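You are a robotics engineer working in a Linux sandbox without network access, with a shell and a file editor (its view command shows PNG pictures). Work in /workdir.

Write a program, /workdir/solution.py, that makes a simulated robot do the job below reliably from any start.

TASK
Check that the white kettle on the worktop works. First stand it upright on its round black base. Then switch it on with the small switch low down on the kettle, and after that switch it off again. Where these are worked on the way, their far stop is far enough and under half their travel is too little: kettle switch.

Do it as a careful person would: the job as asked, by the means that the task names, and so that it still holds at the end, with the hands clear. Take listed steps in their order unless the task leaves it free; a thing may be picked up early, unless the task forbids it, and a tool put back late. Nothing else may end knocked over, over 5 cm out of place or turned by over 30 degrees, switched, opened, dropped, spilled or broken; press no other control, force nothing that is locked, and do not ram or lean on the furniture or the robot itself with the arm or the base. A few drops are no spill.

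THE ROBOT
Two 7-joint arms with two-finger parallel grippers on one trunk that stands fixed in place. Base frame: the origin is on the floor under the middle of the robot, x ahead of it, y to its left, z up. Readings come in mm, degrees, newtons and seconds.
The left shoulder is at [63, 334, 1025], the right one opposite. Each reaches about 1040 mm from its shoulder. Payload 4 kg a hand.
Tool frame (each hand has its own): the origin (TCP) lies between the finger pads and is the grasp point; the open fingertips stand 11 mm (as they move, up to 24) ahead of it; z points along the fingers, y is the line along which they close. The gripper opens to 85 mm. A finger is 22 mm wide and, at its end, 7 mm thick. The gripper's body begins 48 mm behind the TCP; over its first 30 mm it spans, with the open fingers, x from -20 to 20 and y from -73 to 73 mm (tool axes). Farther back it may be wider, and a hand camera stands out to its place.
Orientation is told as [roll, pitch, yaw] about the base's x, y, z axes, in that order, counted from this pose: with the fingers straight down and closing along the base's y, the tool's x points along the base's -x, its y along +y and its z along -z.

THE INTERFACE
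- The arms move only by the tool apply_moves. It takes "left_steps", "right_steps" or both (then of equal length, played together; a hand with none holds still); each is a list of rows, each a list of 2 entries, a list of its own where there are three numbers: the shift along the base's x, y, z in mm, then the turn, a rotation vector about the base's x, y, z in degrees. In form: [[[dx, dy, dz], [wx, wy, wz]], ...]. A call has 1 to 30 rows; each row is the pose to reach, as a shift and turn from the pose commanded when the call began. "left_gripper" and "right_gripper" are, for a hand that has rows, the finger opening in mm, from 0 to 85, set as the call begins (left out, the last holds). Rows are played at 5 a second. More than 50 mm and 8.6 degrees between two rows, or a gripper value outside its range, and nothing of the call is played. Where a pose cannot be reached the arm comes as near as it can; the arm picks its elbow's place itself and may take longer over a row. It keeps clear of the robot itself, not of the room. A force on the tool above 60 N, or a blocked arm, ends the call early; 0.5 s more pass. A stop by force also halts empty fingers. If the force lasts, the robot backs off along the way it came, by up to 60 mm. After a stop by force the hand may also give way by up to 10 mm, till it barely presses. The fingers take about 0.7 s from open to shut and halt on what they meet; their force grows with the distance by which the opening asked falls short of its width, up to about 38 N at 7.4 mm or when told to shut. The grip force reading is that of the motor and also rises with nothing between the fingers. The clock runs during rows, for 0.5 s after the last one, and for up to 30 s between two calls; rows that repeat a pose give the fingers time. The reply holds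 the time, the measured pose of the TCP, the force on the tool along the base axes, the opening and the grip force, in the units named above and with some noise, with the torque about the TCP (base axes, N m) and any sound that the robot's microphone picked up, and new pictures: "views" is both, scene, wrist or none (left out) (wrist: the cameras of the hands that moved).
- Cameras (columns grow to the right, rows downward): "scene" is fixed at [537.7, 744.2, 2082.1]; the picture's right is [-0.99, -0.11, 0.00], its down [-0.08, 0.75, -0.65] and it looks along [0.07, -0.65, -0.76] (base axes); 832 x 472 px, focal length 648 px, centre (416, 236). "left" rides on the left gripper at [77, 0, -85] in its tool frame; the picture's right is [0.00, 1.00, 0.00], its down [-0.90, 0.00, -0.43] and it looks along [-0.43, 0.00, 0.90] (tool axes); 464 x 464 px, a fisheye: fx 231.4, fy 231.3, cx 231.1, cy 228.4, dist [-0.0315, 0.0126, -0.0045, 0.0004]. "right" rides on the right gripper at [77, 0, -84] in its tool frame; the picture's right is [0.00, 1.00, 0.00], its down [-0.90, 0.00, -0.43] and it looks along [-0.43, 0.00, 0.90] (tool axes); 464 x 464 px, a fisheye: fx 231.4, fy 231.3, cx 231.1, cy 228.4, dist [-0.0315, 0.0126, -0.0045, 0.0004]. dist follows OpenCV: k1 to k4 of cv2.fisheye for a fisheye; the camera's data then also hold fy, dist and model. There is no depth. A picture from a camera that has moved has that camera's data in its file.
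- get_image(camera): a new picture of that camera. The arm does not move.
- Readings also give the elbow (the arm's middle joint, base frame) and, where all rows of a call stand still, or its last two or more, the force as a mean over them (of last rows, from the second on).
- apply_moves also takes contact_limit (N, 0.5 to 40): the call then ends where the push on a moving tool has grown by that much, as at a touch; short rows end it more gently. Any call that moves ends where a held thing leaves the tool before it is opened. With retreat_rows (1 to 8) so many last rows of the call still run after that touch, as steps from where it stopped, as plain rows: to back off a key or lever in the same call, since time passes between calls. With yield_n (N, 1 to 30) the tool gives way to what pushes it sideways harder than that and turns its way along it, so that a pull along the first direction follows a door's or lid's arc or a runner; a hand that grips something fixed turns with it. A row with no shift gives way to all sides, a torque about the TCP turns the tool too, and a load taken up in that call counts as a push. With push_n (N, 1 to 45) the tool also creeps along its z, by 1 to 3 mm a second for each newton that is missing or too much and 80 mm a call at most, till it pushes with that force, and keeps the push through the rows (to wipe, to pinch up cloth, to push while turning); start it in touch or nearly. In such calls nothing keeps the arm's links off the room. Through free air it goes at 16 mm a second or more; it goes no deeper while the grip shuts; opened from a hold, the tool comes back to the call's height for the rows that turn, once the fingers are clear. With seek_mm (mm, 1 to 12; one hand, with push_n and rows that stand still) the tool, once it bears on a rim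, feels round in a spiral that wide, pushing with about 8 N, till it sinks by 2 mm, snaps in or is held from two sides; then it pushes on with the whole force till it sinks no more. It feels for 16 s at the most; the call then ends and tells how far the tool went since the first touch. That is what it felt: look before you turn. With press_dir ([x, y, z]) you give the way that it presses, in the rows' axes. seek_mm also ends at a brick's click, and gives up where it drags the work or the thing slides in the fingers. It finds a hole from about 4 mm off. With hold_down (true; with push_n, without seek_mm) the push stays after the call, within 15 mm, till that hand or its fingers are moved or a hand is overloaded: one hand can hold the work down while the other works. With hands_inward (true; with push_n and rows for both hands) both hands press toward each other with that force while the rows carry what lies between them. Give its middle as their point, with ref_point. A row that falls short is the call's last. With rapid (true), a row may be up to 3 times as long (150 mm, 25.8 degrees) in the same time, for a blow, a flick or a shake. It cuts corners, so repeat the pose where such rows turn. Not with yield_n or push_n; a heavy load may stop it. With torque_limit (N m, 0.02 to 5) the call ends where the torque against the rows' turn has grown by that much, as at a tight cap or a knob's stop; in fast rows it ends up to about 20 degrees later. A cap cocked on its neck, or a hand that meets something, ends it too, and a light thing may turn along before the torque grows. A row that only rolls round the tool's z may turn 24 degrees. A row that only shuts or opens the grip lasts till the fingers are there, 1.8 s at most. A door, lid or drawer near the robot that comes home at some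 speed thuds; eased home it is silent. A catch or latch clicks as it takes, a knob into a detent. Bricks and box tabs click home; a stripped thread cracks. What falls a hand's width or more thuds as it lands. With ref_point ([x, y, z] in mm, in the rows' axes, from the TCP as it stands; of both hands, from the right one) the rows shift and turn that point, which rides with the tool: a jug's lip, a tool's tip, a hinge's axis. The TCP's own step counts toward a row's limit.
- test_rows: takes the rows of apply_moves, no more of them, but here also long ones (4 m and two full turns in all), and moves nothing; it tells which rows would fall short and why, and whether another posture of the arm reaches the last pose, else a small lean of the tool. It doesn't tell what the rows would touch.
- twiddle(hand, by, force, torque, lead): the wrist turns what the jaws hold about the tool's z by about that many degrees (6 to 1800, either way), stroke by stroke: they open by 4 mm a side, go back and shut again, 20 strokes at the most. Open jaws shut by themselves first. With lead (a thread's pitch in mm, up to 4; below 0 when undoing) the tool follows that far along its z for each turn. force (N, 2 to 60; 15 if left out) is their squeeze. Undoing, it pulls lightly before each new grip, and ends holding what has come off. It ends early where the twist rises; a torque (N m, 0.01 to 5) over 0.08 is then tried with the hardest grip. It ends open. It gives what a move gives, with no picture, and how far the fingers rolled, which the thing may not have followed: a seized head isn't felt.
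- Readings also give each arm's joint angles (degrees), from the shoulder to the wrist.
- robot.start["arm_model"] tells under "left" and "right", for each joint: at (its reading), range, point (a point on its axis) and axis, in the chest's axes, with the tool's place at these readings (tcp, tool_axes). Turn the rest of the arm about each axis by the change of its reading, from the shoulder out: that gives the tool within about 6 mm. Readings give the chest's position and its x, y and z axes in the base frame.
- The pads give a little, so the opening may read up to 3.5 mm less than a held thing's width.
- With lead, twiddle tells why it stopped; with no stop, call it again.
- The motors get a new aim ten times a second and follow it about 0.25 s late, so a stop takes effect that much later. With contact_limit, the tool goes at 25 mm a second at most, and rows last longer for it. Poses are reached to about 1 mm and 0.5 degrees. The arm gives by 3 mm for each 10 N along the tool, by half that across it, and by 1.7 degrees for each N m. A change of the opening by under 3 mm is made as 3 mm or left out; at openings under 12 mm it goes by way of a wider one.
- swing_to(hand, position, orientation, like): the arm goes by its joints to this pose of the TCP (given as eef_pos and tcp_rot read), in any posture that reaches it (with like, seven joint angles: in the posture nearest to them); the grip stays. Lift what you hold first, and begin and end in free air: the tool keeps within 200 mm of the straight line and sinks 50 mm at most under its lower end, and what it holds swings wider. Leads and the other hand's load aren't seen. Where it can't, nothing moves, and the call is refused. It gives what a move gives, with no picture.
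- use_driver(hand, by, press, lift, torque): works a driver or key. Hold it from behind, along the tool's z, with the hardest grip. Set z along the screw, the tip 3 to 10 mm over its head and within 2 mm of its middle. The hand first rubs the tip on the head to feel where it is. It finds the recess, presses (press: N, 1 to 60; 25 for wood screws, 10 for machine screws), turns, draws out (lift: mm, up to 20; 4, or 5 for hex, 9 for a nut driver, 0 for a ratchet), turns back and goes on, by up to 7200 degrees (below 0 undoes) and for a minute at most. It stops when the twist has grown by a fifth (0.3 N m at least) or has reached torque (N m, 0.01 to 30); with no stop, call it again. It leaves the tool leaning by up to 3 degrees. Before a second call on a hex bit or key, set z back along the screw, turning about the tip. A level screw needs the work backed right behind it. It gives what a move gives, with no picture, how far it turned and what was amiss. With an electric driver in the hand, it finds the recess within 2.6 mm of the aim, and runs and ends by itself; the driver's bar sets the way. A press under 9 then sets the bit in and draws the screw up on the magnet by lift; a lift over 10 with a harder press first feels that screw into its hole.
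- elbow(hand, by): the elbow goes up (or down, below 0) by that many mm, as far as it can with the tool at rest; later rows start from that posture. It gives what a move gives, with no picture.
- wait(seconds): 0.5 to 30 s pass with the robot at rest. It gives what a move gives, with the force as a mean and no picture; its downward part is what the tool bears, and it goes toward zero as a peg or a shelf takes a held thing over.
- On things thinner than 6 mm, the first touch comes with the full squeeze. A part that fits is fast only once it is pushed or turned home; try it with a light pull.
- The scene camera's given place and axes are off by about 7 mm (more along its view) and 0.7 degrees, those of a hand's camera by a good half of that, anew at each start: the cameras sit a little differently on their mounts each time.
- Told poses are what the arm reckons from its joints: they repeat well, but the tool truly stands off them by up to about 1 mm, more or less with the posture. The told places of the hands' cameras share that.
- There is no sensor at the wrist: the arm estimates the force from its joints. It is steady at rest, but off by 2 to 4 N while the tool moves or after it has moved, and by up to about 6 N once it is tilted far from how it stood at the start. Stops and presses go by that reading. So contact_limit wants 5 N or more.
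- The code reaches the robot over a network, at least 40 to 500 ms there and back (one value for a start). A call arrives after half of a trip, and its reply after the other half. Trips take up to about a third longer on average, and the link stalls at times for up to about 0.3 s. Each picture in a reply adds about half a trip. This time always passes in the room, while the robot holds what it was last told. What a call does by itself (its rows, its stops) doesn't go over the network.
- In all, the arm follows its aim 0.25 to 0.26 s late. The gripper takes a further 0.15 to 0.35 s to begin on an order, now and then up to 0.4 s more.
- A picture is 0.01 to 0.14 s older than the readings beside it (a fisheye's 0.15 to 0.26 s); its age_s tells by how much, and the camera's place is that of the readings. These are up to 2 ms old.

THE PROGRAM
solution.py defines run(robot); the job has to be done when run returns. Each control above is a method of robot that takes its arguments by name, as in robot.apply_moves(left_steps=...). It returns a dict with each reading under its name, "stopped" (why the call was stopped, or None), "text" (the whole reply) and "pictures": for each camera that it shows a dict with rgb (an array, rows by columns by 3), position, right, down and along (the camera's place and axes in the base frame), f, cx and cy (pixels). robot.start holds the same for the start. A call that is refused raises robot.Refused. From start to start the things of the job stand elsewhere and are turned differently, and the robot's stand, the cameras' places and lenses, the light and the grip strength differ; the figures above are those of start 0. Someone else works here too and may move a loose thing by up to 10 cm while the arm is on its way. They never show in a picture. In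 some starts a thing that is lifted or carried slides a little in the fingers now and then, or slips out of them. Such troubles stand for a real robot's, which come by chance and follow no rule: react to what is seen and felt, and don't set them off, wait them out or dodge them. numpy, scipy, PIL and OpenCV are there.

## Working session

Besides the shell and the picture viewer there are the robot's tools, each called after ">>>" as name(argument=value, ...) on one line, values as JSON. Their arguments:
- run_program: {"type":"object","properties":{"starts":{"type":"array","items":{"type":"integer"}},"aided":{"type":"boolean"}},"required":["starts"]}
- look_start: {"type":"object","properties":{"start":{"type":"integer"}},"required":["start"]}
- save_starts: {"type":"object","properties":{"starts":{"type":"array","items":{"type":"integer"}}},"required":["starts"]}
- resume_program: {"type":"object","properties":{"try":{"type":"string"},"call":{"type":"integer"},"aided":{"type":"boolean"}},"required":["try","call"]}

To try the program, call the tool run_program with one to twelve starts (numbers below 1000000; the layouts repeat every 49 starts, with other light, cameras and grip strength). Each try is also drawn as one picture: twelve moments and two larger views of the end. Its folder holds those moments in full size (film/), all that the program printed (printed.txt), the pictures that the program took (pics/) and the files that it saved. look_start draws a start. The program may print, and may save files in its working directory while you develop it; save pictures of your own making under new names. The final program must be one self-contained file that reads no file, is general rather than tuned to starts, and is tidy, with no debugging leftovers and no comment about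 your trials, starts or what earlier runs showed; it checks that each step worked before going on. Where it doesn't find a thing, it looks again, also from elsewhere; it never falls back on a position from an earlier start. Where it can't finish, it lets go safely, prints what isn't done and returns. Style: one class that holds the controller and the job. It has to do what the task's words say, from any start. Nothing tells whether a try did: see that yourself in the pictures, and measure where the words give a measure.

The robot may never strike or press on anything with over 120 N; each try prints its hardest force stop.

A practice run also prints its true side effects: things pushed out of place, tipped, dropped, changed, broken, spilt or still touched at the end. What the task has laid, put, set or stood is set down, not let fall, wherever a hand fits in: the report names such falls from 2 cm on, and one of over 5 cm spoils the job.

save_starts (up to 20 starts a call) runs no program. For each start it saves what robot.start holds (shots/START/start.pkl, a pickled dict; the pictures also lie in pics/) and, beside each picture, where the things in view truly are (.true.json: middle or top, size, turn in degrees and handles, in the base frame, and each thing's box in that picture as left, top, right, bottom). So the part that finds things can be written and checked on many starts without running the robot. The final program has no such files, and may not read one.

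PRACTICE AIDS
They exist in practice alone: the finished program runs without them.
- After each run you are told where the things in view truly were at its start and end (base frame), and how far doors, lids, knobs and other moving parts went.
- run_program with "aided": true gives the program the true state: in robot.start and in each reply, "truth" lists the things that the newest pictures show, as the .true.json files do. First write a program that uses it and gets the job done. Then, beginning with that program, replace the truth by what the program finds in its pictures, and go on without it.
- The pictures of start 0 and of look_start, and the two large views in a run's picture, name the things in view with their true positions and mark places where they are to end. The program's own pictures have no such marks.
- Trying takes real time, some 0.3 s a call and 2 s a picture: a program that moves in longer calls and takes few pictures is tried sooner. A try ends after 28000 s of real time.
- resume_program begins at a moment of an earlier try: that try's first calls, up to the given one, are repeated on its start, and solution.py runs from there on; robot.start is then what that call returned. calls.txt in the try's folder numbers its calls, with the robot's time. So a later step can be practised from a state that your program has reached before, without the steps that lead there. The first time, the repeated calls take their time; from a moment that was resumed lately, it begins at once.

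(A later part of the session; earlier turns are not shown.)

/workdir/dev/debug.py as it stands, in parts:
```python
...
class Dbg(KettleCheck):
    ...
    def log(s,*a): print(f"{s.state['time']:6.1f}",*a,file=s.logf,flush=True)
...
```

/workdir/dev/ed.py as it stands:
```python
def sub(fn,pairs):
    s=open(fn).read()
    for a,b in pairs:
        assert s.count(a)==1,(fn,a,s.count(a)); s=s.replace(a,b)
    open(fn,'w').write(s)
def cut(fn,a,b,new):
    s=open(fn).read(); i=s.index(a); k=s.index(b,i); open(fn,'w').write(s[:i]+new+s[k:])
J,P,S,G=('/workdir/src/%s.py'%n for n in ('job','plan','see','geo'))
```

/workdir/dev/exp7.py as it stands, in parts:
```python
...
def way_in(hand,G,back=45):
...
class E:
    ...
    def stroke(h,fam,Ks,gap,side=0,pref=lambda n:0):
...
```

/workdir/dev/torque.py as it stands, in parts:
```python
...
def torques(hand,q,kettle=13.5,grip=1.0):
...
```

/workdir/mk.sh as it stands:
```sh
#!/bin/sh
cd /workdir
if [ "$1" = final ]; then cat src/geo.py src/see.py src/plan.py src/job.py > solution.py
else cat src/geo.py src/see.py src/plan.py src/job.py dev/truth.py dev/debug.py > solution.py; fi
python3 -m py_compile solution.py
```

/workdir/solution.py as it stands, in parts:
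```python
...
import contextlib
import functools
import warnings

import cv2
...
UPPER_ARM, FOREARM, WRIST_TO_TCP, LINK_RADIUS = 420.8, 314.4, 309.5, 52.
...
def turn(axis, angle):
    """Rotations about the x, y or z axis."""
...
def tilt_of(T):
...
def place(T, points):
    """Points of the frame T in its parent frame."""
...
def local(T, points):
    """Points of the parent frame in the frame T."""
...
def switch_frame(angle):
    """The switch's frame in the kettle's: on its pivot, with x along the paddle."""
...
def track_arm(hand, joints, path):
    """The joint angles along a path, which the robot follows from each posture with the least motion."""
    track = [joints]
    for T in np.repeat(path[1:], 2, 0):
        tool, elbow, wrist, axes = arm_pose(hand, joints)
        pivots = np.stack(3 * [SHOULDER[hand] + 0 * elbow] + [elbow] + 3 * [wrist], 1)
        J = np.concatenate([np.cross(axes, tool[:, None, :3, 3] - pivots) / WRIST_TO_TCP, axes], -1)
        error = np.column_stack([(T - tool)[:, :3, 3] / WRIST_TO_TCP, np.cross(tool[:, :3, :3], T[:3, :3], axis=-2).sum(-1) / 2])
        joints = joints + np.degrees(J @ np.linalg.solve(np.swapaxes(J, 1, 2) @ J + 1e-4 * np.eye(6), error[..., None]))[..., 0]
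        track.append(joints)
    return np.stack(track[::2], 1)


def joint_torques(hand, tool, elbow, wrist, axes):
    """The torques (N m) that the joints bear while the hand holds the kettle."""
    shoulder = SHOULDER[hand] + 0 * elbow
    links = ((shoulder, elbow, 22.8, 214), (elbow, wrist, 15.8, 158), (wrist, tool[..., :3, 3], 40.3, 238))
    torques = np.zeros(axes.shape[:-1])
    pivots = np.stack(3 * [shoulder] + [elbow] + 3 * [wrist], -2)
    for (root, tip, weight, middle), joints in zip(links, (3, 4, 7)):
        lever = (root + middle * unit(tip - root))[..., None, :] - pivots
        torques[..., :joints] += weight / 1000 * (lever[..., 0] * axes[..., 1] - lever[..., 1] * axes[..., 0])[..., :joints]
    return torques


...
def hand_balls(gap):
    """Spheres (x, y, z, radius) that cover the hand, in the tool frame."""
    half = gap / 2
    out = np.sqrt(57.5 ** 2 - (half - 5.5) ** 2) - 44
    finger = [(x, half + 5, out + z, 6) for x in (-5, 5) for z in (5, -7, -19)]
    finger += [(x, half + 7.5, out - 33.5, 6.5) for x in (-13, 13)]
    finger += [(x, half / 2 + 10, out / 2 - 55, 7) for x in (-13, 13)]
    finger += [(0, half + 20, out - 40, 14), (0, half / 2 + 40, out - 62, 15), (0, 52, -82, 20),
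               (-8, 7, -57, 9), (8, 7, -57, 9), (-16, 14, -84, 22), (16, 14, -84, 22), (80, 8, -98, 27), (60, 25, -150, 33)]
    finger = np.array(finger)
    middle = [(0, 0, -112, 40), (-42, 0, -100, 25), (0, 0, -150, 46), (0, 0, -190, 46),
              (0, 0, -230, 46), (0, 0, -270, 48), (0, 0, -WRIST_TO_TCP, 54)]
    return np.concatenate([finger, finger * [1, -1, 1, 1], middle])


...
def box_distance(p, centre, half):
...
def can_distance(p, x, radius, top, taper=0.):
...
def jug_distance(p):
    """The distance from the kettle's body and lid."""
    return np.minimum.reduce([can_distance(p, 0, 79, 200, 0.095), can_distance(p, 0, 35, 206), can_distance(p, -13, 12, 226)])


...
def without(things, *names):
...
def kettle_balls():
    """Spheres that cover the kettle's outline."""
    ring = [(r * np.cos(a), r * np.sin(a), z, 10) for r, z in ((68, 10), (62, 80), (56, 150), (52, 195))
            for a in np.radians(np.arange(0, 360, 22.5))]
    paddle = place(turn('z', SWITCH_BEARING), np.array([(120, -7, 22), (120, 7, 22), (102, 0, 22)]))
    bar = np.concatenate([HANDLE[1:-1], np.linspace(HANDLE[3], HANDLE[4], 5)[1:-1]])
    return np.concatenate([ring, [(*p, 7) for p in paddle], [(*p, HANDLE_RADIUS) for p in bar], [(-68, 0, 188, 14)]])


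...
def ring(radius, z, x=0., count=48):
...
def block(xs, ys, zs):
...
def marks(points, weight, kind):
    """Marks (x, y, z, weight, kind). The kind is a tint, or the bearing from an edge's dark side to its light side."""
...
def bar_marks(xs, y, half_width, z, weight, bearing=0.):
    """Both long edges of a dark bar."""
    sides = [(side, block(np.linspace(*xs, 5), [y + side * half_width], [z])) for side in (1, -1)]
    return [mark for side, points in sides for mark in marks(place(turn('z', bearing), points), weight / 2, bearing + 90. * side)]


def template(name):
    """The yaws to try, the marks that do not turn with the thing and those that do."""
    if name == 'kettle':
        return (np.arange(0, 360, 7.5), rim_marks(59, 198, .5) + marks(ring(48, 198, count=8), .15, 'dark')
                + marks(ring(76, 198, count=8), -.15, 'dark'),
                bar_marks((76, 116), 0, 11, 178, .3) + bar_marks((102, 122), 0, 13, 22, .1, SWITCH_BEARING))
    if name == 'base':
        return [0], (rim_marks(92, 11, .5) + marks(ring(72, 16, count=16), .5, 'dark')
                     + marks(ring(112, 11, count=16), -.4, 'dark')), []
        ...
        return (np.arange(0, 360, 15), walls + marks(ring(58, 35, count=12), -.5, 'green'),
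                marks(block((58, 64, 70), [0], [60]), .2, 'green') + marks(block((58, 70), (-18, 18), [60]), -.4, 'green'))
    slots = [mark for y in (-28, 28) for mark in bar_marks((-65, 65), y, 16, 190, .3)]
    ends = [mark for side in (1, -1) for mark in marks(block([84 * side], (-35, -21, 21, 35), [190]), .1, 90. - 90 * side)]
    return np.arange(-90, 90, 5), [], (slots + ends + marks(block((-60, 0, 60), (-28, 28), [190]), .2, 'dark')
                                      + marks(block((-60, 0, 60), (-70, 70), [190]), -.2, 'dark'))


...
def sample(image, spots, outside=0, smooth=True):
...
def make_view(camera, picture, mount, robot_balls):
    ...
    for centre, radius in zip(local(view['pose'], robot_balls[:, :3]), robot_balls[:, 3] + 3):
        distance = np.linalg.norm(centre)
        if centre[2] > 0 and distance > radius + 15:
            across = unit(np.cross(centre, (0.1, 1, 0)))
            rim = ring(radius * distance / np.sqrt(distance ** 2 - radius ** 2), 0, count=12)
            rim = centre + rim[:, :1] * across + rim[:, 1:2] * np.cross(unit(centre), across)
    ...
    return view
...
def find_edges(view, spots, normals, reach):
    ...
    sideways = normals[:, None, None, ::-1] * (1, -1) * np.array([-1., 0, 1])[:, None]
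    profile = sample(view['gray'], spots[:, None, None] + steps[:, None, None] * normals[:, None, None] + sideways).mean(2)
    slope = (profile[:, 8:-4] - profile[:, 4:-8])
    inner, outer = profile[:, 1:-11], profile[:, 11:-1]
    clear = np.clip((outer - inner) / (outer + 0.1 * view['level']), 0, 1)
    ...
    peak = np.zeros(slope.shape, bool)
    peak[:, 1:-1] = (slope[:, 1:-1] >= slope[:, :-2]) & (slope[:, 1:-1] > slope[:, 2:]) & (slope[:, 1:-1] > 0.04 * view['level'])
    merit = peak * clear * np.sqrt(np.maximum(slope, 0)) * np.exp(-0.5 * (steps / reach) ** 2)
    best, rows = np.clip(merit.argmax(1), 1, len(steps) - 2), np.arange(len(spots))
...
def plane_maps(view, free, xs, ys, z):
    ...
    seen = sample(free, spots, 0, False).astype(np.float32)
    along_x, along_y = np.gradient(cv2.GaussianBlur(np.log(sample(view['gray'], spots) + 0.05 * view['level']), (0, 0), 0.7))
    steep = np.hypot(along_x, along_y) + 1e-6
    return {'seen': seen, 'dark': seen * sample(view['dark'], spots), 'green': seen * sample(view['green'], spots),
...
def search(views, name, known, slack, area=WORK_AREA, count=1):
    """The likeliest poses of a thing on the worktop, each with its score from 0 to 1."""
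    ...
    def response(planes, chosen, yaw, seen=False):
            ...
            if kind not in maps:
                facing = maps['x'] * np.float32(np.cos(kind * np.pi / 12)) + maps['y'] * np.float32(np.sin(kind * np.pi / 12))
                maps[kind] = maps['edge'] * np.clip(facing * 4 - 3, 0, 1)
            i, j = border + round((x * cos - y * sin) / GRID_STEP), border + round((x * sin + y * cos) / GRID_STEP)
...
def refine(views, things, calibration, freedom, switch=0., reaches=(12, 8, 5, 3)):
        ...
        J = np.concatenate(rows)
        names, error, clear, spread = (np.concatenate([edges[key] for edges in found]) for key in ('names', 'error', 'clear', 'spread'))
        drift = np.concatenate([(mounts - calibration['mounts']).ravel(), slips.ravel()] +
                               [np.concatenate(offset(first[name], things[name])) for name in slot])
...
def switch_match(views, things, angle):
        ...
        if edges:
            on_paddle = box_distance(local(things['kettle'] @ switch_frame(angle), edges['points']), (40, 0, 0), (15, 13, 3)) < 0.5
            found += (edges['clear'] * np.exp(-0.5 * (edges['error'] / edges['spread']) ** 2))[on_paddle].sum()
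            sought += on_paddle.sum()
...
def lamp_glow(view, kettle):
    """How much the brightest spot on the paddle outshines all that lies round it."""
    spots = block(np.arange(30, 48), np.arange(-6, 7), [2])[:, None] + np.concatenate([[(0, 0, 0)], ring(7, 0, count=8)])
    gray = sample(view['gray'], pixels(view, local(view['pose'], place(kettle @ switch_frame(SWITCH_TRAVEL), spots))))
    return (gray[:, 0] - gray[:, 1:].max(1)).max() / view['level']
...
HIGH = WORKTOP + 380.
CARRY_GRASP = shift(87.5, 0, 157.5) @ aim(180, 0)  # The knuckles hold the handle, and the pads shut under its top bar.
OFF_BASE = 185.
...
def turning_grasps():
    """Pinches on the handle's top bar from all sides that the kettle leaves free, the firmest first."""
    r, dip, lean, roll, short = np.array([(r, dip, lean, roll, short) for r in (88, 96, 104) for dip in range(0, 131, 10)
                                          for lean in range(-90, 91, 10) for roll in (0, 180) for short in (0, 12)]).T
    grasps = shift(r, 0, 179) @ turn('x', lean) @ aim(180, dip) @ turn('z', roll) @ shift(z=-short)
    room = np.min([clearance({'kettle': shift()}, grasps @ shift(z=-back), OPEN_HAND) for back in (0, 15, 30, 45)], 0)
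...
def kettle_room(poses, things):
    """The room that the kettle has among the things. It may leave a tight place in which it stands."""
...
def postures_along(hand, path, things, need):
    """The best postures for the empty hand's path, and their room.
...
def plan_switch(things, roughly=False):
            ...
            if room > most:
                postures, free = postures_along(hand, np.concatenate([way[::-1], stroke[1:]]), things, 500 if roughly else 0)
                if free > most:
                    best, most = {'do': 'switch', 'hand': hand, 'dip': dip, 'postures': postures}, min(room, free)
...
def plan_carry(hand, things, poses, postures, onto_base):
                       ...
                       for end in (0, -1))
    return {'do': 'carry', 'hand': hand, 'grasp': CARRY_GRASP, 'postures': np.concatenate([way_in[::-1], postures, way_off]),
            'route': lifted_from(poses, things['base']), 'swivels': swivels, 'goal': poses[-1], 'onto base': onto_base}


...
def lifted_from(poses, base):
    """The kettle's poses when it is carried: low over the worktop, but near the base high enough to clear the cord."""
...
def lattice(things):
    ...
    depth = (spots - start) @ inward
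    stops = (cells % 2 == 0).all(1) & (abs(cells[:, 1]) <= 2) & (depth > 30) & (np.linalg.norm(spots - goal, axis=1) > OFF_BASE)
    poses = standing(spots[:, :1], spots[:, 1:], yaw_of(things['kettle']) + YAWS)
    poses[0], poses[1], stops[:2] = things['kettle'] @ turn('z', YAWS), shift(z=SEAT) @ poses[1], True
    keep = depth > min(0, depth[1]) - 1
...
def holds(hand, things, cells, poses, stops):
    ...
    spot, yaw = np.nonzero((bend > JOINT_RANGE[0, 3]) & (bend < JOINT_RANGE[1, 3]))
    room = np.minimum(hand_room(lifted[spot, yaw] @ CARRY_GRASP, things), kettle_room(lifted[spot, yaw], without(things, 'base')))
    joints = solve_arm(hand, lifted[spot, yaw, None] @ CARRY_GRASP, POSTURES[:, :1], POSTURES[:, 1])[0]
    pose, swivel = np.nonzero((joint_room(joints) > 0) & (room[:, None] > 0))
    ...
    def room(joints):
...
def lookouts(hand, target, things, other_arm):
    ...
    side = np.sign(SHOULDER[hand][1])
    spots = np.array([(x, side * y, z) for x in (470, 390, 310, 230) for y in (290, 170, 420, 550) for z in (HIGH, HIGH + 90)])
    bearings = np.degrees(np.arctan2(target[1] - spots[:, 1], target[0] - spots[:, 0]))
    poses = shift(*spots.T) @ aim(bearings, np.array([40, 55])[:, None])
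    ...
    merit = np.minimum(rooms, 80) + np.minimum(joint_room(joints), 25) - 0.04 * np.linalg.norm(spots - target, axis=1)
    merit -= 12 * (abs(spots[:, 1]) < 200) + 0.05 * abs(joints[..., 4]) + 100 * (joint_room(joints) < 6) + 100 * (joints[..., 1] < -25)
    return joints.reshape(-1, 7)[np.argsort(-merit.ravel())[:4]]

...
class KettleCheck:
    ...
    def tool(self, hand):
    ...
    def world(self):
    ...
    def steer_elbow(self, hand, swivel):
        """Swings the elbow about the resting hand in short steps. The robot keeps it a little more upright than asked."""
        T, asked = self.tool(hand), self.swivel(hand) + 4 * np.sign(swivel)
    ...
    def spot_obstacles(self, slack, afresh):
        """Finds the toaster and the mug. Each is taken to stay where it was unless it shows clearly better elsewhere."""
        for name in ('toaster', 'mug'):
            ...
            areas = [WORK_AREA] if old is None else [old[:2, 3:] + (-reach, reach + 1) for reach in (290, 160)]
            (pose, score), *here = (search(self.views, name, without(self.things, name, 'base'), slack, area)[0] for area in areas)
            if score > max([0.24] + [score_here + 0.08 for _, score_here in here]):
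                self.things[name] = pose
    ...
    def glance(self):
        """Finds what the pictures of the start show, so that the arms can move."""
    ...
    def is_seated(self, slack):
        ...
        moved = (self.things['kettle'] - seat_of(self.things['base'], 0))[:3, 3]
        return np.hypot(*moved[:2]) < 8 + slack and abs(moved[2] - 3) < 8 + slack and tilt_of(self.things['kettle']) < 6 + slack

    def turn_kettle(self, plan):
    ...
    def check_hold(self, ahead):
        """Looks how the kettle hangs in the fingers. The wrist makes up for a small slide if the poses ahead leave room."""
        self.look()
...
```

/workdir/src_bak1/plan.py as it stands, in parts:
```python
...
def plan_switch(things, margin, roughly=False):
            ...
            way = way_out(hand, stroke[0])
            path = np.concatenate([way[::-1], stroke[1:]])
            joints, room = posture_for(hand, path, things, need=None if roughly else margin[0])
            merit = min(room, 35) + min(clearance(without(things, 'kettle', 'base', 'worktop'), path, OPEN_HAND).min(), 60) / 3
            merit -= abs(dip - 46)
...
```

```bash
cd /workdir && grep -B3 -A3 -E "SWITCH glow (0\.[0-6]).*true 1[0-9]" runs/0[23]*/log.txt | cut -c1-210; grep SWITCH runs/034_start154/log.txt | head -4
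```

```text
runs/024_start60/log.txt- 336.6   apply l 3 [891 225 942] F [1.4, 1.2, 1.7] g 50.0 q [-13  66 -11  44 -55  53  93] s-10   
runs/024_start60/log.txt- 337.7   apply l 2 [868 257 964] F [2.3, -1.1, -1.1] g 50.0 q [-17  62 -12  50 -55  54  96] s-11   
runs/024_start60/log.txt- 337.7 LOOK25 k q0.89 [965.4 125.6 928. ] y-174 t1.9 err[ 3.6 -0.2  1.  -0.5] ; b q0.85 [962.  124.4 909.5] y0 t0.4 err[ 0.   0.4 -0.5  0. ] tt2 0.1s
runs/024_start60/log.txt: 337.7 SWITCH glow 0.64 [0.1, 0.36, 0.75] true 14.0
runs/024_start60/log.txt- 341.4   apply l 3 [892 224 942] F [1.7, 1.8, -1.1] g 50.0 q [-12  66 -11  43 -54  53  92] s-10   
runs/024_start60/log.txt- 343.2   apply l 3 [892 224 942] F [2.0, 1.5, 1.2] g 26.0 q [-13  66 -11  43 -54  53  92] s-10   
runs/024_start60/log.txt- 344.1   apply l 1 [892 224 946] F [1.5, -0.1, 2.2] g 26.0 q [-10  65  -8  40 -50  56  86] s-7   
--
runs/034_start154/log.txt- 263.2   apply l 3 [856 164 948] F [0.7, 3.5, 2.8] g 50.0 q [-10  67  -8  44 -63  62 101] s-7   heard: click
runs/034_start154/log.txt- 264.3   apply l 2 [838 201 969] F [0.9, 3.5, 1.6] g 50.0 q [-13  64  -6  47 -64  66 102] s-6   
runs/034_start154/log.txt- 264.3 LOOK25 k q0.78 [909.4  52.  933. ] y175 t0.4 err[ 1.5  0.7  0.  -0.4] ; b q0.89 [905.1  51.5 909.2] y-0 t0.6 err[ 1.1  0.5 -0.8  0. ] tt0 0.1s
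runs/034_start154/log.txt: 264.3 SWITCH glow 0.01 [0.64, 0.07, 0.09] true 13.8
runs/034_start154/log.txt- 264.3 SETBACK RuntimeError: the kettle did not go on
runs/034_start154/log.txt- 279.7   apply l 11 [ 796  209 1290] F [2.5, 2.9, 2.1] g 50.0 q [-18  42 -12  46 -68  69 103] s-10   
runs/034_start154/log.txt- 284.0   swing l 0 [ 470  290 1290] F [0.6, 1.3, 0.8] g 50.0 q [ -9  -6   1  77 -21  80  37] s-0   
--
runs/034_start154/log.txt- 374.5   apply l 3 [857 164 950] F [0.4, 3.3, 1.5] g 50.0 q [-10  68  -7  41 -63  64 100] s-6   heard: click
runs/034_start154/log.txt- 375.6   apply l 2 [840 200 969] F [0.7, 3.1, 1.3] g 50.0 q [-13  64  -8  46 -62  66 102] s-7   
runs/034_start154/log.txt- 375.6 LOOK33 k q0.79 [909.6  52.2 933.1] y174 t0.3 err[ 1.7  0.9  0.1 -0.7] ; b q0.87 [905.1  51.7 909.2] y0 t0.5 err[ 1.1  0.7 -0.8  0. ] tt0 0.1s
runs/034_start154/log.txt: 375.6 SWITCH glow 0.02 [0.67, 0.11, 0.1] true 13.4
runs/034_start154/log.txt- 375.6 SETBACK RuntimeError: the kettle did not go on
runs/034_start154/log.txt- 391.0   apply l 11 [ 797  208 1289] F [0.5, 4.3, 3.2] g 50.0 q [-18  42 -12  46 -69  69 103] s-9   
runs/034_start154/log.txt- 395.2   swing l 0 [ 470  290 1290] F [-0.1, 2.4, 1.2] g 50.0 q [-11  -6   0  77 -22  80  38] s0   
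--
runs/034_start194/log.txt- 212.3   apply l 3 [749 422 943] F [0.2, -1.6, 0.3] g 50.5 q [-34  66 -15  43 -45  82 106] s-14   
runs/034_start194/log.txt- 213.4   apply l 2 [736 457 965] F [-0.3, -2.6, 0.2] g 50.5 q [-37  66 -15  39 -44  88 105] s-14   
runs/034_start194/log.txt- 213.4 LOOK20 k q0.82 [796.2 307.  925.6] y172 t0.2 err[ 1.5  0.3 -0.4  0. ] ; b q0.90 [793.6 311.4 909. ] y0 t0.2 err[ 0.6  0.4 -1.   0. ] tt0 0.5s
runs/034_start194/log.txt: 213.4 SWITCH glow 0.66 [0.06, 0.19, 0.54] true 14.0
runs/034_start194/log.txt- 217.3   apply l 3 [750 421 942] F [0.1, -1.0, 0.7] g 50.5 q [-34  66 -15  43 -44  82 106] s-14   
runs/034_start194/log.txt- 219.2   apply l 3 [750 421 942] F [-0.2, -2.0, 0.4] g 26.0 q [-34  66 -15  43 -44  82 106] s-14   
runs/034_start194/log.txt- 220.1   apply l 1 [750 421 946] F [-1.6, -2.4, 0.8] g 26.0 q [-33  64 -14  42 -42  82 104] s-12   
 195.8 SWITCH glow 0.01 [0.76, 0.61, 0.54] true 0.0
 208.7 SWITCH glow 0.02 [0.6, 0.16, 0.12] true 0.0
 251.5 SWITCH glow 0.02 [0.72, 0.39, 0.24] true 0.0
 264.3 SWITCH glow 0.01 [0.64, 0.07, 0.09] true 13.8
```

```bash
cd /workdir && cp solution.py /tmp/before.py && cat > /tmp/e.py <<'E'
exec(open('/workdir/dev/ed.py').read())
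sub(G,[
("""        error = np.column_stack([(T - tool)[:, :3, 3] / WRIST_TO_TCP, np.cross(tool[:, :3, :3], T[:3, :3], axis=-2).sum(-1) / 2])
        joints = joints + np.degrees(J @ np.linalg.solve(np.swapaxes(J, 1, 2) @ J + 1e-4 * np.eye(6), error[..., None]))[..., 0]
""","""        askew = np.cross(tool[:, :3, :3], T[:3, :3], axis=-2).sum(-1) / 2
        error = np.column_stack([(T - tool)[:, :3, 3] / WRIST_TO_TCP, askew])
        step = J @ np.linalg.solve(np.swapaxes(J, 1, 2) @ J + 1e-4 * np.eye(6), error[..., None])
        joints = joints + np.degrees(step[..., 0])
"""),
("""        torques[..., :joints] += weight / 1000 * (lever[..., 0] * axes[..., 1] - lever[..., 1] * axes[..., 0])[..., :joints]
""","""        leverage = lever[..., 0] * axes[..., 1] - lever[..., 1] * axes[..., 0]
        torques[..., :joints] += weight / 1000 * leverage[..., :joints]
"""),
("""(0, 52, -82, 20),
               (-8, 7, -57, 9), (8, 7, -57, 9), (-16, 14, -84, 22), (16, 14, -84, 22), (80, 8, -98, 27), (60, 25, -150, 33)]
""","""(0, 52, -82, 20), (-8, 7, -57, 9),
               (8, 7, -57, 9), (-16, 14, -84, 22), (16, 14, -84, 22), (80, 8, -98, 27), (60, 25, -150, 33)]
"""),
("""can_distance(p, 0, 35, 206), can_distance(p, -13, 12, 226)])""","""can_distance(p, 0, 35, 206),
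                              can_distance(p, -13, 12, 226)])"""),
("""    ring = [(r * np.cos(a)""","""    body = [(r * np.cos(a)"""),
("np.concatenate([ring, [(*p, 7)","np.concatenate([body, [(*p, 7)"),
])
sub(S,[
("""    sides = [(side, block(np.linspace(*xs, 5), [y + side * half_width], [z])) for side in (1, -1)]
    return [mark for side, points in sides for mark in marks(place(turn('z', bearing), points), weight / 2, bearing + 90. * side)]
""","""    sides = [(side, block(np.linspace(*xs, 5), [y + side * half_width], [z])) for side in (1, -1)]
    return [mark for side, points in sides
            for mark in marks(place(turn('z', bearing), points), weight / 2, bearing + 90. * side)]
"""),
("""[60]), .2, 'green') + marks(""","""[60]), .2, 'green')
                + marks("""),
("""    ends = [mark for side in (1, -1) for mark""","""    ends = [mark for side in (1, -1)
            for mark"""),
("""    profile = sample(view['gray'], spots[:, None, None] + steps[:, None, None] * normals[:, None, None] + sideways).mean(2)
    slope = (profile[:, 8:-4] - profile[:, 4:-8])
""","""    probes = spots[:, None, None] + steps[:, None, None] * normals[:, None, None] + sideways
    profile = sample(view['gray'], probes).mean(2)
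    slope = profile[:, 8:-4] - profile[:, 4:-8]
"""),
(""" & (slope[:, 1:-1] > 0.04 * view['level'])
""","""
    peak &= slope > 0.04 * view['level']
"""),
("""    along_x, along_y = np.gradient(cv2.GaussianBlur(np.log(sample(view['gray'], spots) + 0.05 * view['level']), (0, 0), 0.7))
""","""    brightness = np.log(sample(view['gray'], spots) + 0.05 * view['level'])
    along_x, along_y = np.gradient(cv2.GaussianBlur(brightness, (0, 0), 0.7))
"""),
("""                facing = maps['x'] * np.float32(np.cos(kind * np.pi / 12)) + maps['y'] * np.float32(np.sin(kind * np.pi / 12))
""","""                bearing = np.float32(np.radians(15 * kind))
                facing = maps['x'] * np.cos(bearing) + maps['y'] * np.sin(bearing)
"""),
("""for edges in found]) for key in ('names',""","""for edges in found])
                                       for key in ('names',"""),
("""            on_paddle = box_distance(local(things['kettle'] @ switch_frame(angle), edges['points']), (40, 0, 0), (15, 13, 3)) < 0.5
""","""            points = local(things['kettle'] @ switch_frame(angle), edges['points'])
            on_paddle = box_distance(points, (40, 0, 0), (15, 13, 3)) < 0.5
"""),
("""    spots = block(np.arange(30, 48), np.arange(-6, 7), [2])[:, None] + np.concatenate([[(0, 0, 0)], ring(7, 0, count=8)])
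""","""    pattern = np.concatenate([[(0, 0, 0)], ring(7, 0, count=8)])
    spots = block(np.arange(30, 48), np.arange(-6, 7), [2])[:, None] + pattern
"""),
("""        distance = np.linalg.norm(centre)
        if centre[2] > 0 and distance > radius + 15:""","""        away = np.linalg.norm(centre)
        if centre[2] > 0 and away > radius + 15:"""),
("radius * distance / np.sqrt(distance ** 2","radius * away / np.sqrt(away ** 2"),
])
sub(P,[
("""    r, dip, lean, roll, short = np.array([(r, dip, lean, roll, short) for r in (88, 96, 104) for dip in range(0, 131, 10)
                                          for lean in range(-90, 91, 10) for roll in (0, 180) for short in (0, 12)]).T
""","""    choices = itertools.product((88, 96, 104), range(0, 131, 10), range(-90, 91, 10), (0, 180), (0, 12))
    r, dip, lean, roll, short = np.array(list(choices)).T
"""),
("""                postures, free = postures_along(hand, np.concatenate([way[::-1], stroke[1:]]), things, 500 if roughly else 0)
""","""                path = np.concatenate([way[::-1], stroke[1:]])
                postures, free = postures_along(hand, path, things, np.inf if roughly else 0)
"""),
("""'grasp': CARRY_GRASP, 'postures': np.concatenate([way_in[::-1], postures, way_off]),
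            'route': lifted_from(poses, things['base']), 'swivels': swivels, 'goal'""","""'grasp': CARRY_GRASP,
            'postures': np.concatenate([way_in[::-1], postures, way_off]), 'swivels': swivels,
            'route': lifted_from(poses, things['base']), 'goal'"""),
(""" & (depth > 30) & (np.linalg.norm(spots - goal, axis=1) > OFF_BASE)
""",""" & (depth > 30)
    stops &= np.linalg.norm(spots - goal, axis=1) > OFF_BASE
"""),
("""@ CARRY_GRASP, things), kettle_room(lifted""","""@ CARRY_GRASP, things),
                      kettle_room(lifted"""),
("""    spots = np.array([(x, side * y, z) for x in (470, 390, 310, 230) for y in (290, 170, 420, 550) for z in (HIGH, HIGH + 90)])
""","""    spots = block((470, 390, 310, 230), (290, 170, 420, 550), (HIGH, HIGH + 90)) * (1, side, 1)
"""),
("""abs(joints[..., 4]) + 100 * (joint_room""","""abs(joints[..., 4])
    merit -= 100 * (joint_room"""),
])
sub(G,[("import functools\n","import functools\nimport itertools\n")])
sub(J,[
('''"""Swings the elbow about the resting hand in short steps. The robot keeps it a little more upright than asked."""''','''"""Swings the elbow about the resting hand in short steps. The robot keeps it more upright than asked."""'''),
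('''Each is taken to stay where it was unless it shows clearly better elsewhere.''','''Each stays where it was seen unless it shows clearly better elsewhere.'''),
("""            (pose, score), *here = (search(self.views, name, without(self.things, name, 'base'), slack, area)[0] for area in areas)
""","""            others = without(self.things, name, 'base')
            (pose, score), *here = (search(self.views, name, others, slack, area)[0] for area in areas)
"""),
("""        return np.hypot(*moved[:2]) < 8 + slack and abs(moved[2] - 3) < 8 + slack and tilt_of(self.things['kettle']) < 6 + slack
""","""        return max(np.hypot(*moved[:2]), abs(moved[2] - 3)) < 8 + slack and tilt_of(self.things['kettle']) < 6 + slack
"""),
("The wrist makes up for a small slide if the poses ahead leave room.","The wrist makes up for a small slide if there is room ahead."),
])
E
python3 /tmp/e.py && ./mk.sh final && awk 'length>120' solution.py; grep -n "open(\|truth\|pickle" solution.py; python3 - <<'E'
import pickle,numpy as np,cv2
def load(f):
    g={}; exec(compile(open(f).read(),f,'exec'),g); return g
out=[]
for f in ('/tmp/before.py','/workdir/solution.py'):
    g=load(f); r=[]
    for n in (3,21):
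        class R: start=pickle.load(open(f'/workdir/shots/{n}/start.pkl','rb'))
        j=g['KettleCheck'](R); j.glance(); p=g['plan_next'](j.world(),False) if 'base' in j.things else None
        r+= [np.ravel(list(j.things.values()))]+([p['postures'].ravel()] if p else [])
    out.append(np.concatenate(r))
print(len(out[0]),abs(out[0]-out[1]).max())
E
```

```text
688 0.0
```

>>> run_program(starts=[985,986,988,989,991,994,1017,1019,1022,1023])

```text
start 985: the program ran to its end; ended at 230 s after 131 calls; force stops 0; side effects: none; picture: runs/035_start985/film.png
truly, at the start (base frame, mm): kettle middle [641.0, -55.0, 1008.0], turned -80.0 degrees; kettle base top [956.0, 131.0, 930.0], turned -166.0 degrees; kettle switch middle [550.0, -96.0, 932.0], turned to -0.0 degrees (shut 0.0, open 14.0); kettle lid middle [637.0, -28.0, 1109.0], turned to -0.0 degrees (shut 0.0, open 82.0); mug middle [598.0, 207.0, 957.0], turned 164.0 degrees
truly, at the end (base frame, mm): kettle middle [920.0, 129.0, 1026.0], turned -157.0 degrees; kettle switch middle [864.0, 208.0, 947.0], turned to 0.0 degrees (shut 0.0, open 14.0); kettle lid middle [941.0, 139.0, 1128.0], turned to -0.0 degrees (shut 0.0, open 82.0); mug middle [598.0, 207.0, 957.0], turned 164.0 degrees; kettle base middle [959.0, 139.0, 925.0], turned -85.0 degrees; kettle base plug middle [1092.0, -5.0, 1080.0], turned -86.0 degrees
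truly, parts that move: kettle switch turns from 0 (shut) to 14 (open) degrees: -0 at the start, -0 to 14 on the way, 0 at the end; kettle lid turns from 0 (shut) to 82 (open) degrees: -0 at the start, -0 to -0 on the way, -0 at the end; toaster browning dial turns from 0 (shut) to 250 (open) degrees: 100 at the start, 100 to 100 on the way, 100 at the end; toaster lever slides from 0 (shut) to 76 (open) mm: -0 at the start, -0 to -0 on the way, -0 at the end; top pantry unit drawer slides from 0 (shut) to 475 (open) mm: 0 at the start, 0 to 0 on the way, 0 at the end; toaster cancel button slides from 0 (shut) to 2 (open) mm: -0 at the start, -0 to -0 on the way, -0 at the end; second pantry unit drawer slides from 0 (shut) to 475 (open) mm: 0 at the start, 0 to 0 on the way, 0 at the end
The kettle stands on its base and has been switched on and off.

start 986: the program ran to its end; ended at 161 s after 102 calls; force stops 0; side effects: none; picture: runs/035_start986/film.png
truly, at the start (base frame, mm): kettle middle [634.0, -116.0, 1008.0], turned -101.0 degrees; kettle base top [876.0, -105.0, 927.0], turned 18.0 degrees; kettle switch middle [535.0, -122.0, 932.0], turned to -0.0 degrees (shut 0.0, open 14.0); kettle lid middle [640.0, -89.0, 1109.0], turned to -0.0 degrees (shut 0.0, open 82.0); mug middle [681.0, 154.0, 957.0], turned 154.0 degrees; toaster browning dial middle [714.0, -373.0, 948.0], turned to 100.0 degrees (shut 0.0, open 250.0)
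truly, at the end (base frame, mm): kettle middle [847.0, -120.0, 1028.0], turned -161.0 degrees; kettle switch middle [793.0, -33.0, 957.0], turned to 0.0 degrees (shut 0.0, open 14.0); kettle lid middle [875.0, -118.0, 1129.0], turned to -0.0 degrees (shut 0.0, open 82.0); mug middle [681.0, 154.0, 957.0], turned 154.0 degrees; kettle base middle [876.0, -105.0, 921.0], turned 108.0 degrees; toaster browning dial middle [714.0, -373.0, 948.0], turned to 100.0 degrees (shut 0.0, open 250.0); kettle base cord middle [967.0, -100.0, 954.0]; toaster lever middle [826.0, -356.0, 1036.0], slid to -0.0 (shut 0.0, open 76.0)
truly, parts that move: kettle switch turns from 0 (shut) to 14 (open) degrees: -0 at the start, -0 to 14 on the way, 0 at the end; kettle lid turns from 0 (shut) to 82 (open) degrees: -0 at the start, -0 to -0 on the way, -0 at the end; toaster browning dial turns from 0 (shut) to 250 (open) degrees: 100 at the start, 100 to 100 on the way, 100 at the end; toaster lever slides from 0 (shut) to 76 (open) mm: -0 at the start, -0 to -0 on the way, -0 at the end; top pantry unit drawer slides from 0 (shut) to 475 (open) mm: 0 at the start, 0 to 0 on the way, 0 at the end; toaster cancel button slides from 0 (shut) to 2 (open) mm: -0 at the start, -0 to -0 on the way, -0 at the end; second pantry unit drawer slides from 0 (shut) to 475 (open) mm: 0 at the start, 0 to 0 on the way, 0 at the end
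The kettle stands on its base and has been switched on and off.

start 988: the program ran to its end; ended at 199 s after 104 calls; force stops 0; side effects: none; picture: runs/035_start988/film.png
truly, at the start (base frame, mm): kettle middle [612.0, -80.0, 1008.0], turned -96.0 degrees; kettle base top [856.0, -42.0, 927.0], turned -149.0 degrees; kettle switch middle [513.0, -92.0, 932.0], turned to -0.0 degrees (shut 0.0, open 14.0); kettle lid middle [615.0, -52.0, 1109.0], turned to -0.0 degrees (shut 0.0, open 82.0); mug middle [616.0, 196.0, 957.0], turned 164.0 degrees; toaster browning dial middle [741.0, -317.0, 948.0], turned to 100.0 degrees (shut 0.0, open 250.0)
truly, at the end (base frame, mm): kettle middle [830.0, -58.0, 1024.0], turned -147.0 degrees; kettle switch middle [757.0, 9.0, 948.0], turned to 0.0 degrees (shut 0.0, open 14.0); kettle lid middle [854.0, -43.0, 1125.0], turned to -0.0 degrees (shut 0.0, open 82.0); mug middle [616.0, 196.0, 957.0], turned 164.0 degrees; kettle base middle [856.0, -42.0, 921.0], turned -59.0 degrees; toaster browning dial middle [741.0, -317.0, 948.0], turned to 100.0 degrees (shut 0.0, open 250.0)
truly, parts that move: kettle switch turns from 0 (shut) to 14 (open) degrees: -0 at the start, -0 to 14 on the way, 0 at the end; kettle lid turns from 0 (shut) to 82 (open) degrees: -0 at the start, -0 to -0 on the way, -0 at the end; toaster browning dial turns from 0 (shut) to 250 (open) degrees: 100 at the start, 100 to 100 on the way, 100 at the end; toaster lever slides from 0 (shut) to 76 (open) mm: -0 at the start, -0 to -0 on the way, -0 at the end; top pantry unit drawer slides from 0 (shut) to 475 (open) mm: 0 at the start, 0 to 0 on the way, 0 at the end; second pantry unit drawer slides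 from 0 (shut) to 475 (open) mm: 0 at the start, 0 to 0 on the way, 0 at the end; toaster cancel button slides from 0 (shut) to 2 (open) mm: -0 at the start, -0 to -0 on the way, -0 at the end
The kettle stands on its base and has been switched on and off.

start 989: the program ran to its end; ended at 171 s after 97 calls; force stops 0; side effects: none; picture: runs/035_start989/film.png
truly, at the start (base frame, mm): kettle middle [622.0, -32.0, 1008.0], turned 177.0 degrees; kettle base top [894.0, 185.0, 927.0], turned -78.0 degrees; kettle switch middle [604.0, 66.0, 932.0], turned to -0.0 degrees (shut 0.0, open 14.0); kettle lid middle [650.0, -34.0, 1109.0], turned to -0.0 degrees (shut 0.0, open 82.0); mug middle [642.0, 253.0, 957.0], turned 164.0 degrees
truly, at the end (base frame, mm): kettle middle [862.0, 181.0, 1024.0], turned -174.0 degrees; kettle switch middle [828.0, 275.0, 948.0], turned to 0.0 degrees (shut 0.0, open 14.0); kettle lid middle [890.0, 184.0, 1125.0], turned to -0.0 degrees (shut 0.0, open 82.0); mug middle [642.0, 253.0, 957.0], turned 164.0 degrees; kettle base middle [894.0, 185.0, 921.0], turned 12.0 degrees
truly, parts that move: kettle switch turns from 0 (shut) to 14 (open) degrees: -0 at the start, -0 to 14 on the way, 0 at the end; kettle lid turns from 0 (shut) to 82 (open) degrees: -0 at the start, -0 to -0 on the way, -0 at the end; toaster browning dial turns from 0 (shut) to 250 (open) degrees: 100 at the start, 100 to 100 on the way, 100 at the end; top pantry unit drawer slides from 0 (shut) to 475 (open) mm: 0 at the start, 0 to 0 on the way, 0 at the end; toaster lever slides from 0 (shut) to 76 (open) mm: -0 at the start, -0 to -0 on the way, -0 at the end; toaster cancel button slides from 0 (shut)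 to 2 (open) mm: -0 at the start, -0 to -0 on the way, -0 at the end; second pantry unit drawer slides from 0 (shut) to 475 (open) mm: 0 at the start, 0 to 0 on the way, 0 at the end
The kettle stands on its base and has been switched on and off.

start 991: the program ran to its end; ended at 238 s after 164 calls; force stops 0; side effects: none; picture: runs/035_start991/film.png
truly, at the start (base frame, mm): kettle middle [518.0, -211.0, 1008.0], turned 68.0 degrees; kettle base top [962.0, 124.0, 927.0], turned -162.0 degrees; kettle switch middle [617.0, -225.0, 932.0], turned to -0.0 degrees (shut 0.0, open 14.0); kettle lid middle [507.0, -237.0, 1109.0], turned to -0.0 degrees (shut 0.0, open 82.0); mug middle [573.0, 106.0, 957.0], turned 158.0 degrees; toaster browning dial middle [646.0, -417.0, 948.0], turned to 100.0 degrees (shut 0.0, open 250.0); toaster lever middle [756.0, -391.0, 1036.0], slid to -0.0 (shut 0.0, open 76.0)
truly, at the end (base frame, mm): kettle middle [927.0, 126.0, 1026.0], turned -173.0 degrees; kettle switch middle [895.0, 217.0, 947.0], turned to 0.0 degrees (shut 0.0, open 14.0); kettle lid middle [952.0, 130.0, 1127.0], turned to -0.0 degrees (shut 0.0, open 82.0); tap spout middle [931.0, 581.0, 1182.0], turned to 0.0 degrees (shut 0.0, open 60.0); toaster lever middle [756.0, -391.0, 1036.0], slid to -0.0 (shut 0.0, open 76.0); toaster browning dial middle [646.0, -417.0, 948.0], turned to 100.0 degrees (shut 0.0, open 250.0); kettle base middle [962.0, 124.0, 922.0], turned -71.0 degrees; mug middle [573.0, 106.0, 957.0], turned 158.0 degrees; tap lever middle [1006.0, 519.0, 982.0], turned to -0.0 degrees (shut 0.0, open 40.0); toaster middle [787.0, -393.0, 1005.0], turned -92.0 degrees
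truly, parts that move: kettle switch turns from 0 (shut) to 14 (open) degrees: -0 at the start, -0 to 14 on the way, 0 at the end; kettle lid turns from 0 (shut) to 82 (open) degrees: -0 at the start, -0 to -0 on the way, -0 at the end; toaster browning dial turns from 0 (shut) to 250 (open) degrees: 100 at the start, 100 to 100 on the way, 100 at the end; toaster lever slides from 0 (shut) to 76 (open) mm: -0 at the start, -0 to -0 on the way, -0 at the end; top pantry unit drawer slides from 0 (shut) to 475 (open) mm: 0 at the start, 0 to 0 on the way, 0 at the end; tap spout turns from 0 (shut) to 60 (open) degrees: 0 at the start, 0 to 0 on the way, 0 at the end; tap lever turns from 0 (shut) to 40 (open) degrees: -0 at the start, -0 to -0 on the way, -0 at the end; toaster cancel button slides from 0 (shut) to 2 (open) mm: -0 at the start, -0 to -0 on the way, -0 at the end
The kettle stands on its base and has been switched on and off.

start 994: the program ran to its end; ended at 230 s after 143 calls; force stops 0; side effects: none; picture: runs/035_start994/film.png
truly, at the start (base frame, mm): kettle middle [506.0, 357.0, 1008.0], turned 51.0 degrees; kettle base top [658.0, 789.0, 927.0], turned 102.0 degrees; kettle switch middle [597.0, 315.0, 932.0], turned to -0.0 degrees (shut 0.0, open 14.0); kettle lid middle [488.0, 335.0, 1109.0], turned to -0.0 degrees (shut 0.0, open 82.0); mug middle [321.0, 574.0, 957.0], turned -154.0 degrees
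truly, at the end (base frame, mm): kettle middle [647.0, 760.0, 1031.0], turned -109.0 degrees; kettle switch middle [551.0, 767.0, 952.0], turned to 0.0 degrees (shut 0.0, open 14.0); kettle lid middle [653.0, 789.0, 1131.0], turned to -0.0 degrees (shut 0.0, open 82.0); mug middle [321.0, 574.0, 957.0], turned -154.0 degrees; kettle base plug middle [831.0, 747.0, 1080.0], turned -44.0 degrees; kettle base cord middle [709.0, 765.0, 950.0]; kettle base middle [658.0, 789.0, 921.0], turned -168.0 degrees
truly, parts that move: kettle switch turns from 0 (shut) to 14 (open) degrees: -0 at the start, -0 to 14 on the way, 0 at the end; kettle lid turns from 0 (shut) to 82 (open) degrees: -0 at the start, -0 to -0 on the way, -0 at the end; toaster lever slides from 0 (shut) to 76 (open) mm: -0 at the start, -0 to -0 on the way, -0 at the end; toaster browning dial turns from 0 (shut) to 250 (open) degrees: 100 at the start, 100 to 100 on the way, 100 at the end; top pantry unit drawer slides from 0 (shut) to 475 (open) mm: 0 at the start, 0 to 0 on the way, 0 at the end; toaster cancel button slides from 0 (shut) to 2 (open) mm: -0 at the start, -0 to -0 on the way, -0 at the end; second pantry unit drawer slides from 0 (shut) to 475 (open) mm: 0 at the start, 0 to 0 on the way, 0 at the end
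The kettle stands on its base and has been switched on and off.

start 1017: the program ran to its end; ended at 232 s after 132 calls; force stops 0; side effects: none; picture: runs/035_start1017/film.png
truly, at the start (base frame, mm): kettle middle [788.0, 19.0, 1008.0], turned -34.0 degrees; kettle base top [868.0, 198.0, 927.0], turned -54.0 degrees; kettle switch middle [754.0, -75.0, 932.0], turned to -0.0 degrees (shut 0.0, open 14.0); mug middle [614.0, 255.0, 957.0], turned 167.0 degrees; kettle lid middle [765.0, 35.0, 1109.0], turned to -0.0 degrees (shut 0.0, open 82.0)
truly, at the end (base frame, mm): kettle middle [835.0, 192.0, 1026.0], turned -173.0 degrees; kettle switch middle [802.0, 287.0, 953.0], turned to 0.0 degrees (shut 0.0, open 14.0); kettle lid middle [860.0, 191.0, 1128.0], turned to -0.0 degrees (shut 0.0, open 82.0); mug middle [614.0, 255.0, 957.0], turned 167.0 degrees; kettle base middle [870.0, 199.0, 921.0], turned 35.0 degrees
truly, parts that move: kettle switch turns from 0 (shut) to 14 (open) degrees: -0 at the start, -0 to 14 on the way, 0 at the end; kettle lid turns from 0 (shut) to 82 (open) degrees: -0 at the start, -0 to -0 on the way, -0 at the end; toaster lever slides from 0 (shut) to 76 (open) mm: -0 at the start, -0 to -0 on the way, -0 at the end; toaster browning dial turns from 0 (shut) to 250 (open) degrees: 100 at the start, 100 to 100 on the way, 100 at the end; top pantry unit drawer slides from 0 (shut) to 475 (open) mm: 0 at the start, 0 to 0 on the way, 0 at the end; toaster cancel button slides from 0 (shut) to 2 (open) mm: -0 at the start, -0 to -0 on the way, -0 at the end; second pantry unit drawer slides from 0 (shut) to 475 (open) mm: 0 at the start, 0 to 0 on the way, 0 at the end
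The kettle stands on its base and has been switched on and off.

start 1019: the program ran to its end; ended at 468 s after 235 calls; force stops 0; side effects: none; picture: runs/035_start1019/film.png
truly, at the start (base frame, mm): kettle middle [538.0, 7.0, 1008.0], turned -55.0 degrees; kettle base top [944.0, 192.0, 928.0], turned 129.0 degrees; kettle switch middle [472.0, -67.0, 932.0], turned to -0.0 degrees (shut 0.0, open 14.0); kettle lid middle [522.0, 31.0, 1109.0], turned to -0.0 degrees (shut 0.0, open 82.0); mug middle [569.0, 222.0, 957.0], turned 161.0 degrees; toaster browning dial middle [672.0, -296.0, 948.0], turned to 100.0 degrees (shut 0.0, open 250.0)
truly, at the end (base frame, mm): kettle middle [917.0, 178.0, 1025.0], turned -154.0 degrees; kettle switch middle [854.0, 254.0, 948.0], turned to 0.0 degrees (shut 0.0, open 14.0); kettle lid middle [941.0, 192.0, 1126.0], turned to -0.0 degrees (shut 0.0, open 82.0); mug middle [569.0, 222.0, 957.0], turned 161.0 degrees; toaster browning dial middle [672.0, -296.0, 948.0], turned to 100.0 degrees (shut 0.0, open 250.0); toaster lever middle [780.0, -263.0, 1036.0], slid to -0.0 (shut 0.0, open 76.0); kettle base middle [943.0, 193.0, 923.0], turned -142.0 degrees
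truly, parts that move: kettle switch turns from 0 (shut) to 14 (open) degrees: -0 at the start, -0 to 14 on the way, 0 at the end; kettle lid turns from 0 (shut) to 82 (open) degrees: -0 at the start, -0 to -0 on the way, -0 at the end; toaster browning dial turns from 0 (shut) to 250 (open) degrees: 100 at the start, 100 to 100 on the way, 100 at the end; toaster lever slides from 0 (shut) to 76 (open) mm: -0 at the start, -0 to -0 on the way, -0 at the end; toaster cancel button slides from 0 (shut) to 2 (open) mm: -0 at the start, -0 to -0 on the way, -0 at the end; tap spout turns from 0 (shut) to 60 (open) degrees: 0 at the start, 0 to 0 on the way, 0 at the end; tap lever turns from 0 (shut) to 40 (open) degrees: -0 at the start, -0 to -0 on the way, -0 at the end
Setback: the kettle has slid in the fingers
Setback: the kettle has slid in the fingers
The kettle stands on its base and has been switched on and off.

start 1022: the program ran to its end; ended at 298 s after 145 calls; force stops 0; side effects: none; picture: runs/035_start1022/film.png
truly, at the start (base frame, mm): kettle middle [572.0, -39.0, 1008.0], turned -11.0 degrees; kettle base top [957.0, 167.0, 927.0], turned 104.0 degrees; kettle switch middle [578.0, -138.0, 932.0], turned to -0.0 degrees (shut 0.0, open 14.0); kettle lid middle [545.0, -33.0, 1109.0], turned to -0.0 degrees (shut 0.0, open 82.0); mug middle [586.0, 211.0, 957.0], turned 165.0 degrees
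truly, at the end (base frame, mm): kettle middle [929.0, 153.0, 1024.0], turned -159.0 degrees; kettle switch middle [872.0, 235.0, 948.0], turned to 0.0 degrees (shut 0.0, open 14.0); kettle lid middle [955.0, 162.0, 1125.0], turned to -0.0 degrees (shut 0.0, open 82.0); mug middle [586.0, 211.0, 957.0], turned 165.0 degrees; kettle base middle [957.0, 167.0, 921.0], turned -166.0 degrees; toaster browning dial middle [726.0, -299.0, 948.0], turned to 100.0 degrees (shut 0.0, open 250.0); toaster cancel button middle [724.0, -239.0, 948.0], slid to -0.0 (shut 0.0, open 2.0); kettle base plug middle [1084.0, 6.0, 1080.0], turned -85.0 degrees; toaster lever middle [832.0, -259.0, 1036.0], slid to -0.0 (shut 0.0, open 76.0)
truly, parts that move: kettle switch turns from 0 (shut) to 14 (open) degrees: -0 at the start, -0 to 14 on the way, 0 at the end; kettle lid turns from 0 (shut) to 82 (open) degrees: -0 at the start, -0 to -0 on the way, -0 at the end; toaster browning dial turns from 0 (shut) to 250 (open) degrees: 100 at the start, 100 to 100 on the way, 100 at the end; toaster cancel button slides from 0 (shut) to 2 (open) mm: -0 at the start, -0 to -0 on the way, -0 at the end; toaster lever slides from 0 (shut) to 76 (open) mm: -0 at the start, -0 to -0 on the way, -0 at the end; top pantry unit drawer slides from 0 (shut) to 475 (open) mm: 0 at the start, 0 to 0 on the way, 0 at the end; tap lever turns from 0 (shut) to 40 (open) degrees: -0 at the start, -0 to -0 on the way, -0 at the end
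The kettle stands on its base and has been switched on and off.

start 1023: the program ran to its end; ended at 285 s after 141 calls; force stops 0; side effects: none; picture: runs/035_start1023/film.png
truly, at the start (base frame, mm): kettle middle [626.0, 491.0, 1008.0], turned 29.0 degrees; kettle base top [853.0, 227.0, 931.0], turned -44.0 degrees; kettle switch middle [694.0, 418.0, 932.0], turned to -0.0 degrees (shut 0.0, open 14.0); kettle lid middle [602.0, 477.0, 1109.0], turned to -0.0 degrees (shut 0.0, open 82.0); toaster lever middle [562.0, 168.0, 1036.0], slid to -0.0 (shut 0.0, open 76.0); toaster middle [586.0, 148.0, 1005.0], turned -131.0 degrees; toaster browning dial middle [460.0, 217.0, 948.0], turned to 100.0 degrees (shut 0.0, open 250.0); toaster plug middle [713.0, -79.0, 1080.0], turned -131.0 degrees; toaster cord middle [710.0, -31.0, 944.0]
truly, at the end (base frame, mm): kettle middle [824.0, 228.0, 1027.0], turned 175.0 degrees; kettle switch middle [810.0, 330.0, 955.0], turned to 0.0 degrees (shut 0.0, open 14.0); kettle lid middle [850.0, 220.0, 1128.0], turned to -0.0 degrees (shut 0.0, open 82.0); kettle base plug middle [928.0, 171.0, 1080.0], turned -131.0 degrees; toaster lever middle [562.0, 168.0, 1036.0], slid to -0.0 (shut 0.0, open 76.0); toaster plug middle [713.0, -79.0, 1080.0], turned -131.0 degrees; toaster middle [586.0, 148.0, 1005.0], turned -131.0 degrees; kettle base cord middle [910.0, 244.0, 938.0]; kettle base middle [861.0, 230.0, 925.0], turned 56.0 degrees
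truly, parts that move: kettle switch turns from 0 (shut) to 14 (open) degrees: -0 at the start, -0 to 14 on the way, 0 at the end; kettle lid turns from 0 (shut) to 82 (open) degrees: -0 at the start, -0 to -0 on the way, -0 at the end; toaster lever slides from 0 (shut) to 76 (open) mm: -0 at the start, -0 to -0 on the way, -0 at the end; toaster browning dial turns from 0 (shut) to 250 (open) degrees: 100 at the start, 100 to 100 on the way, 100 at the end; top pantry unit drawer slides from 0 (shut) to 475 (open) mm: 0 at the start, 0 to 0 on the way, 0 at the end; toaster cancel button slides from 0 (shut) to 2 (open) mm: -0 at the start, -0 to -0 on the way, -0 at the end
The kettle stands on its base and has been switched on and off.
```

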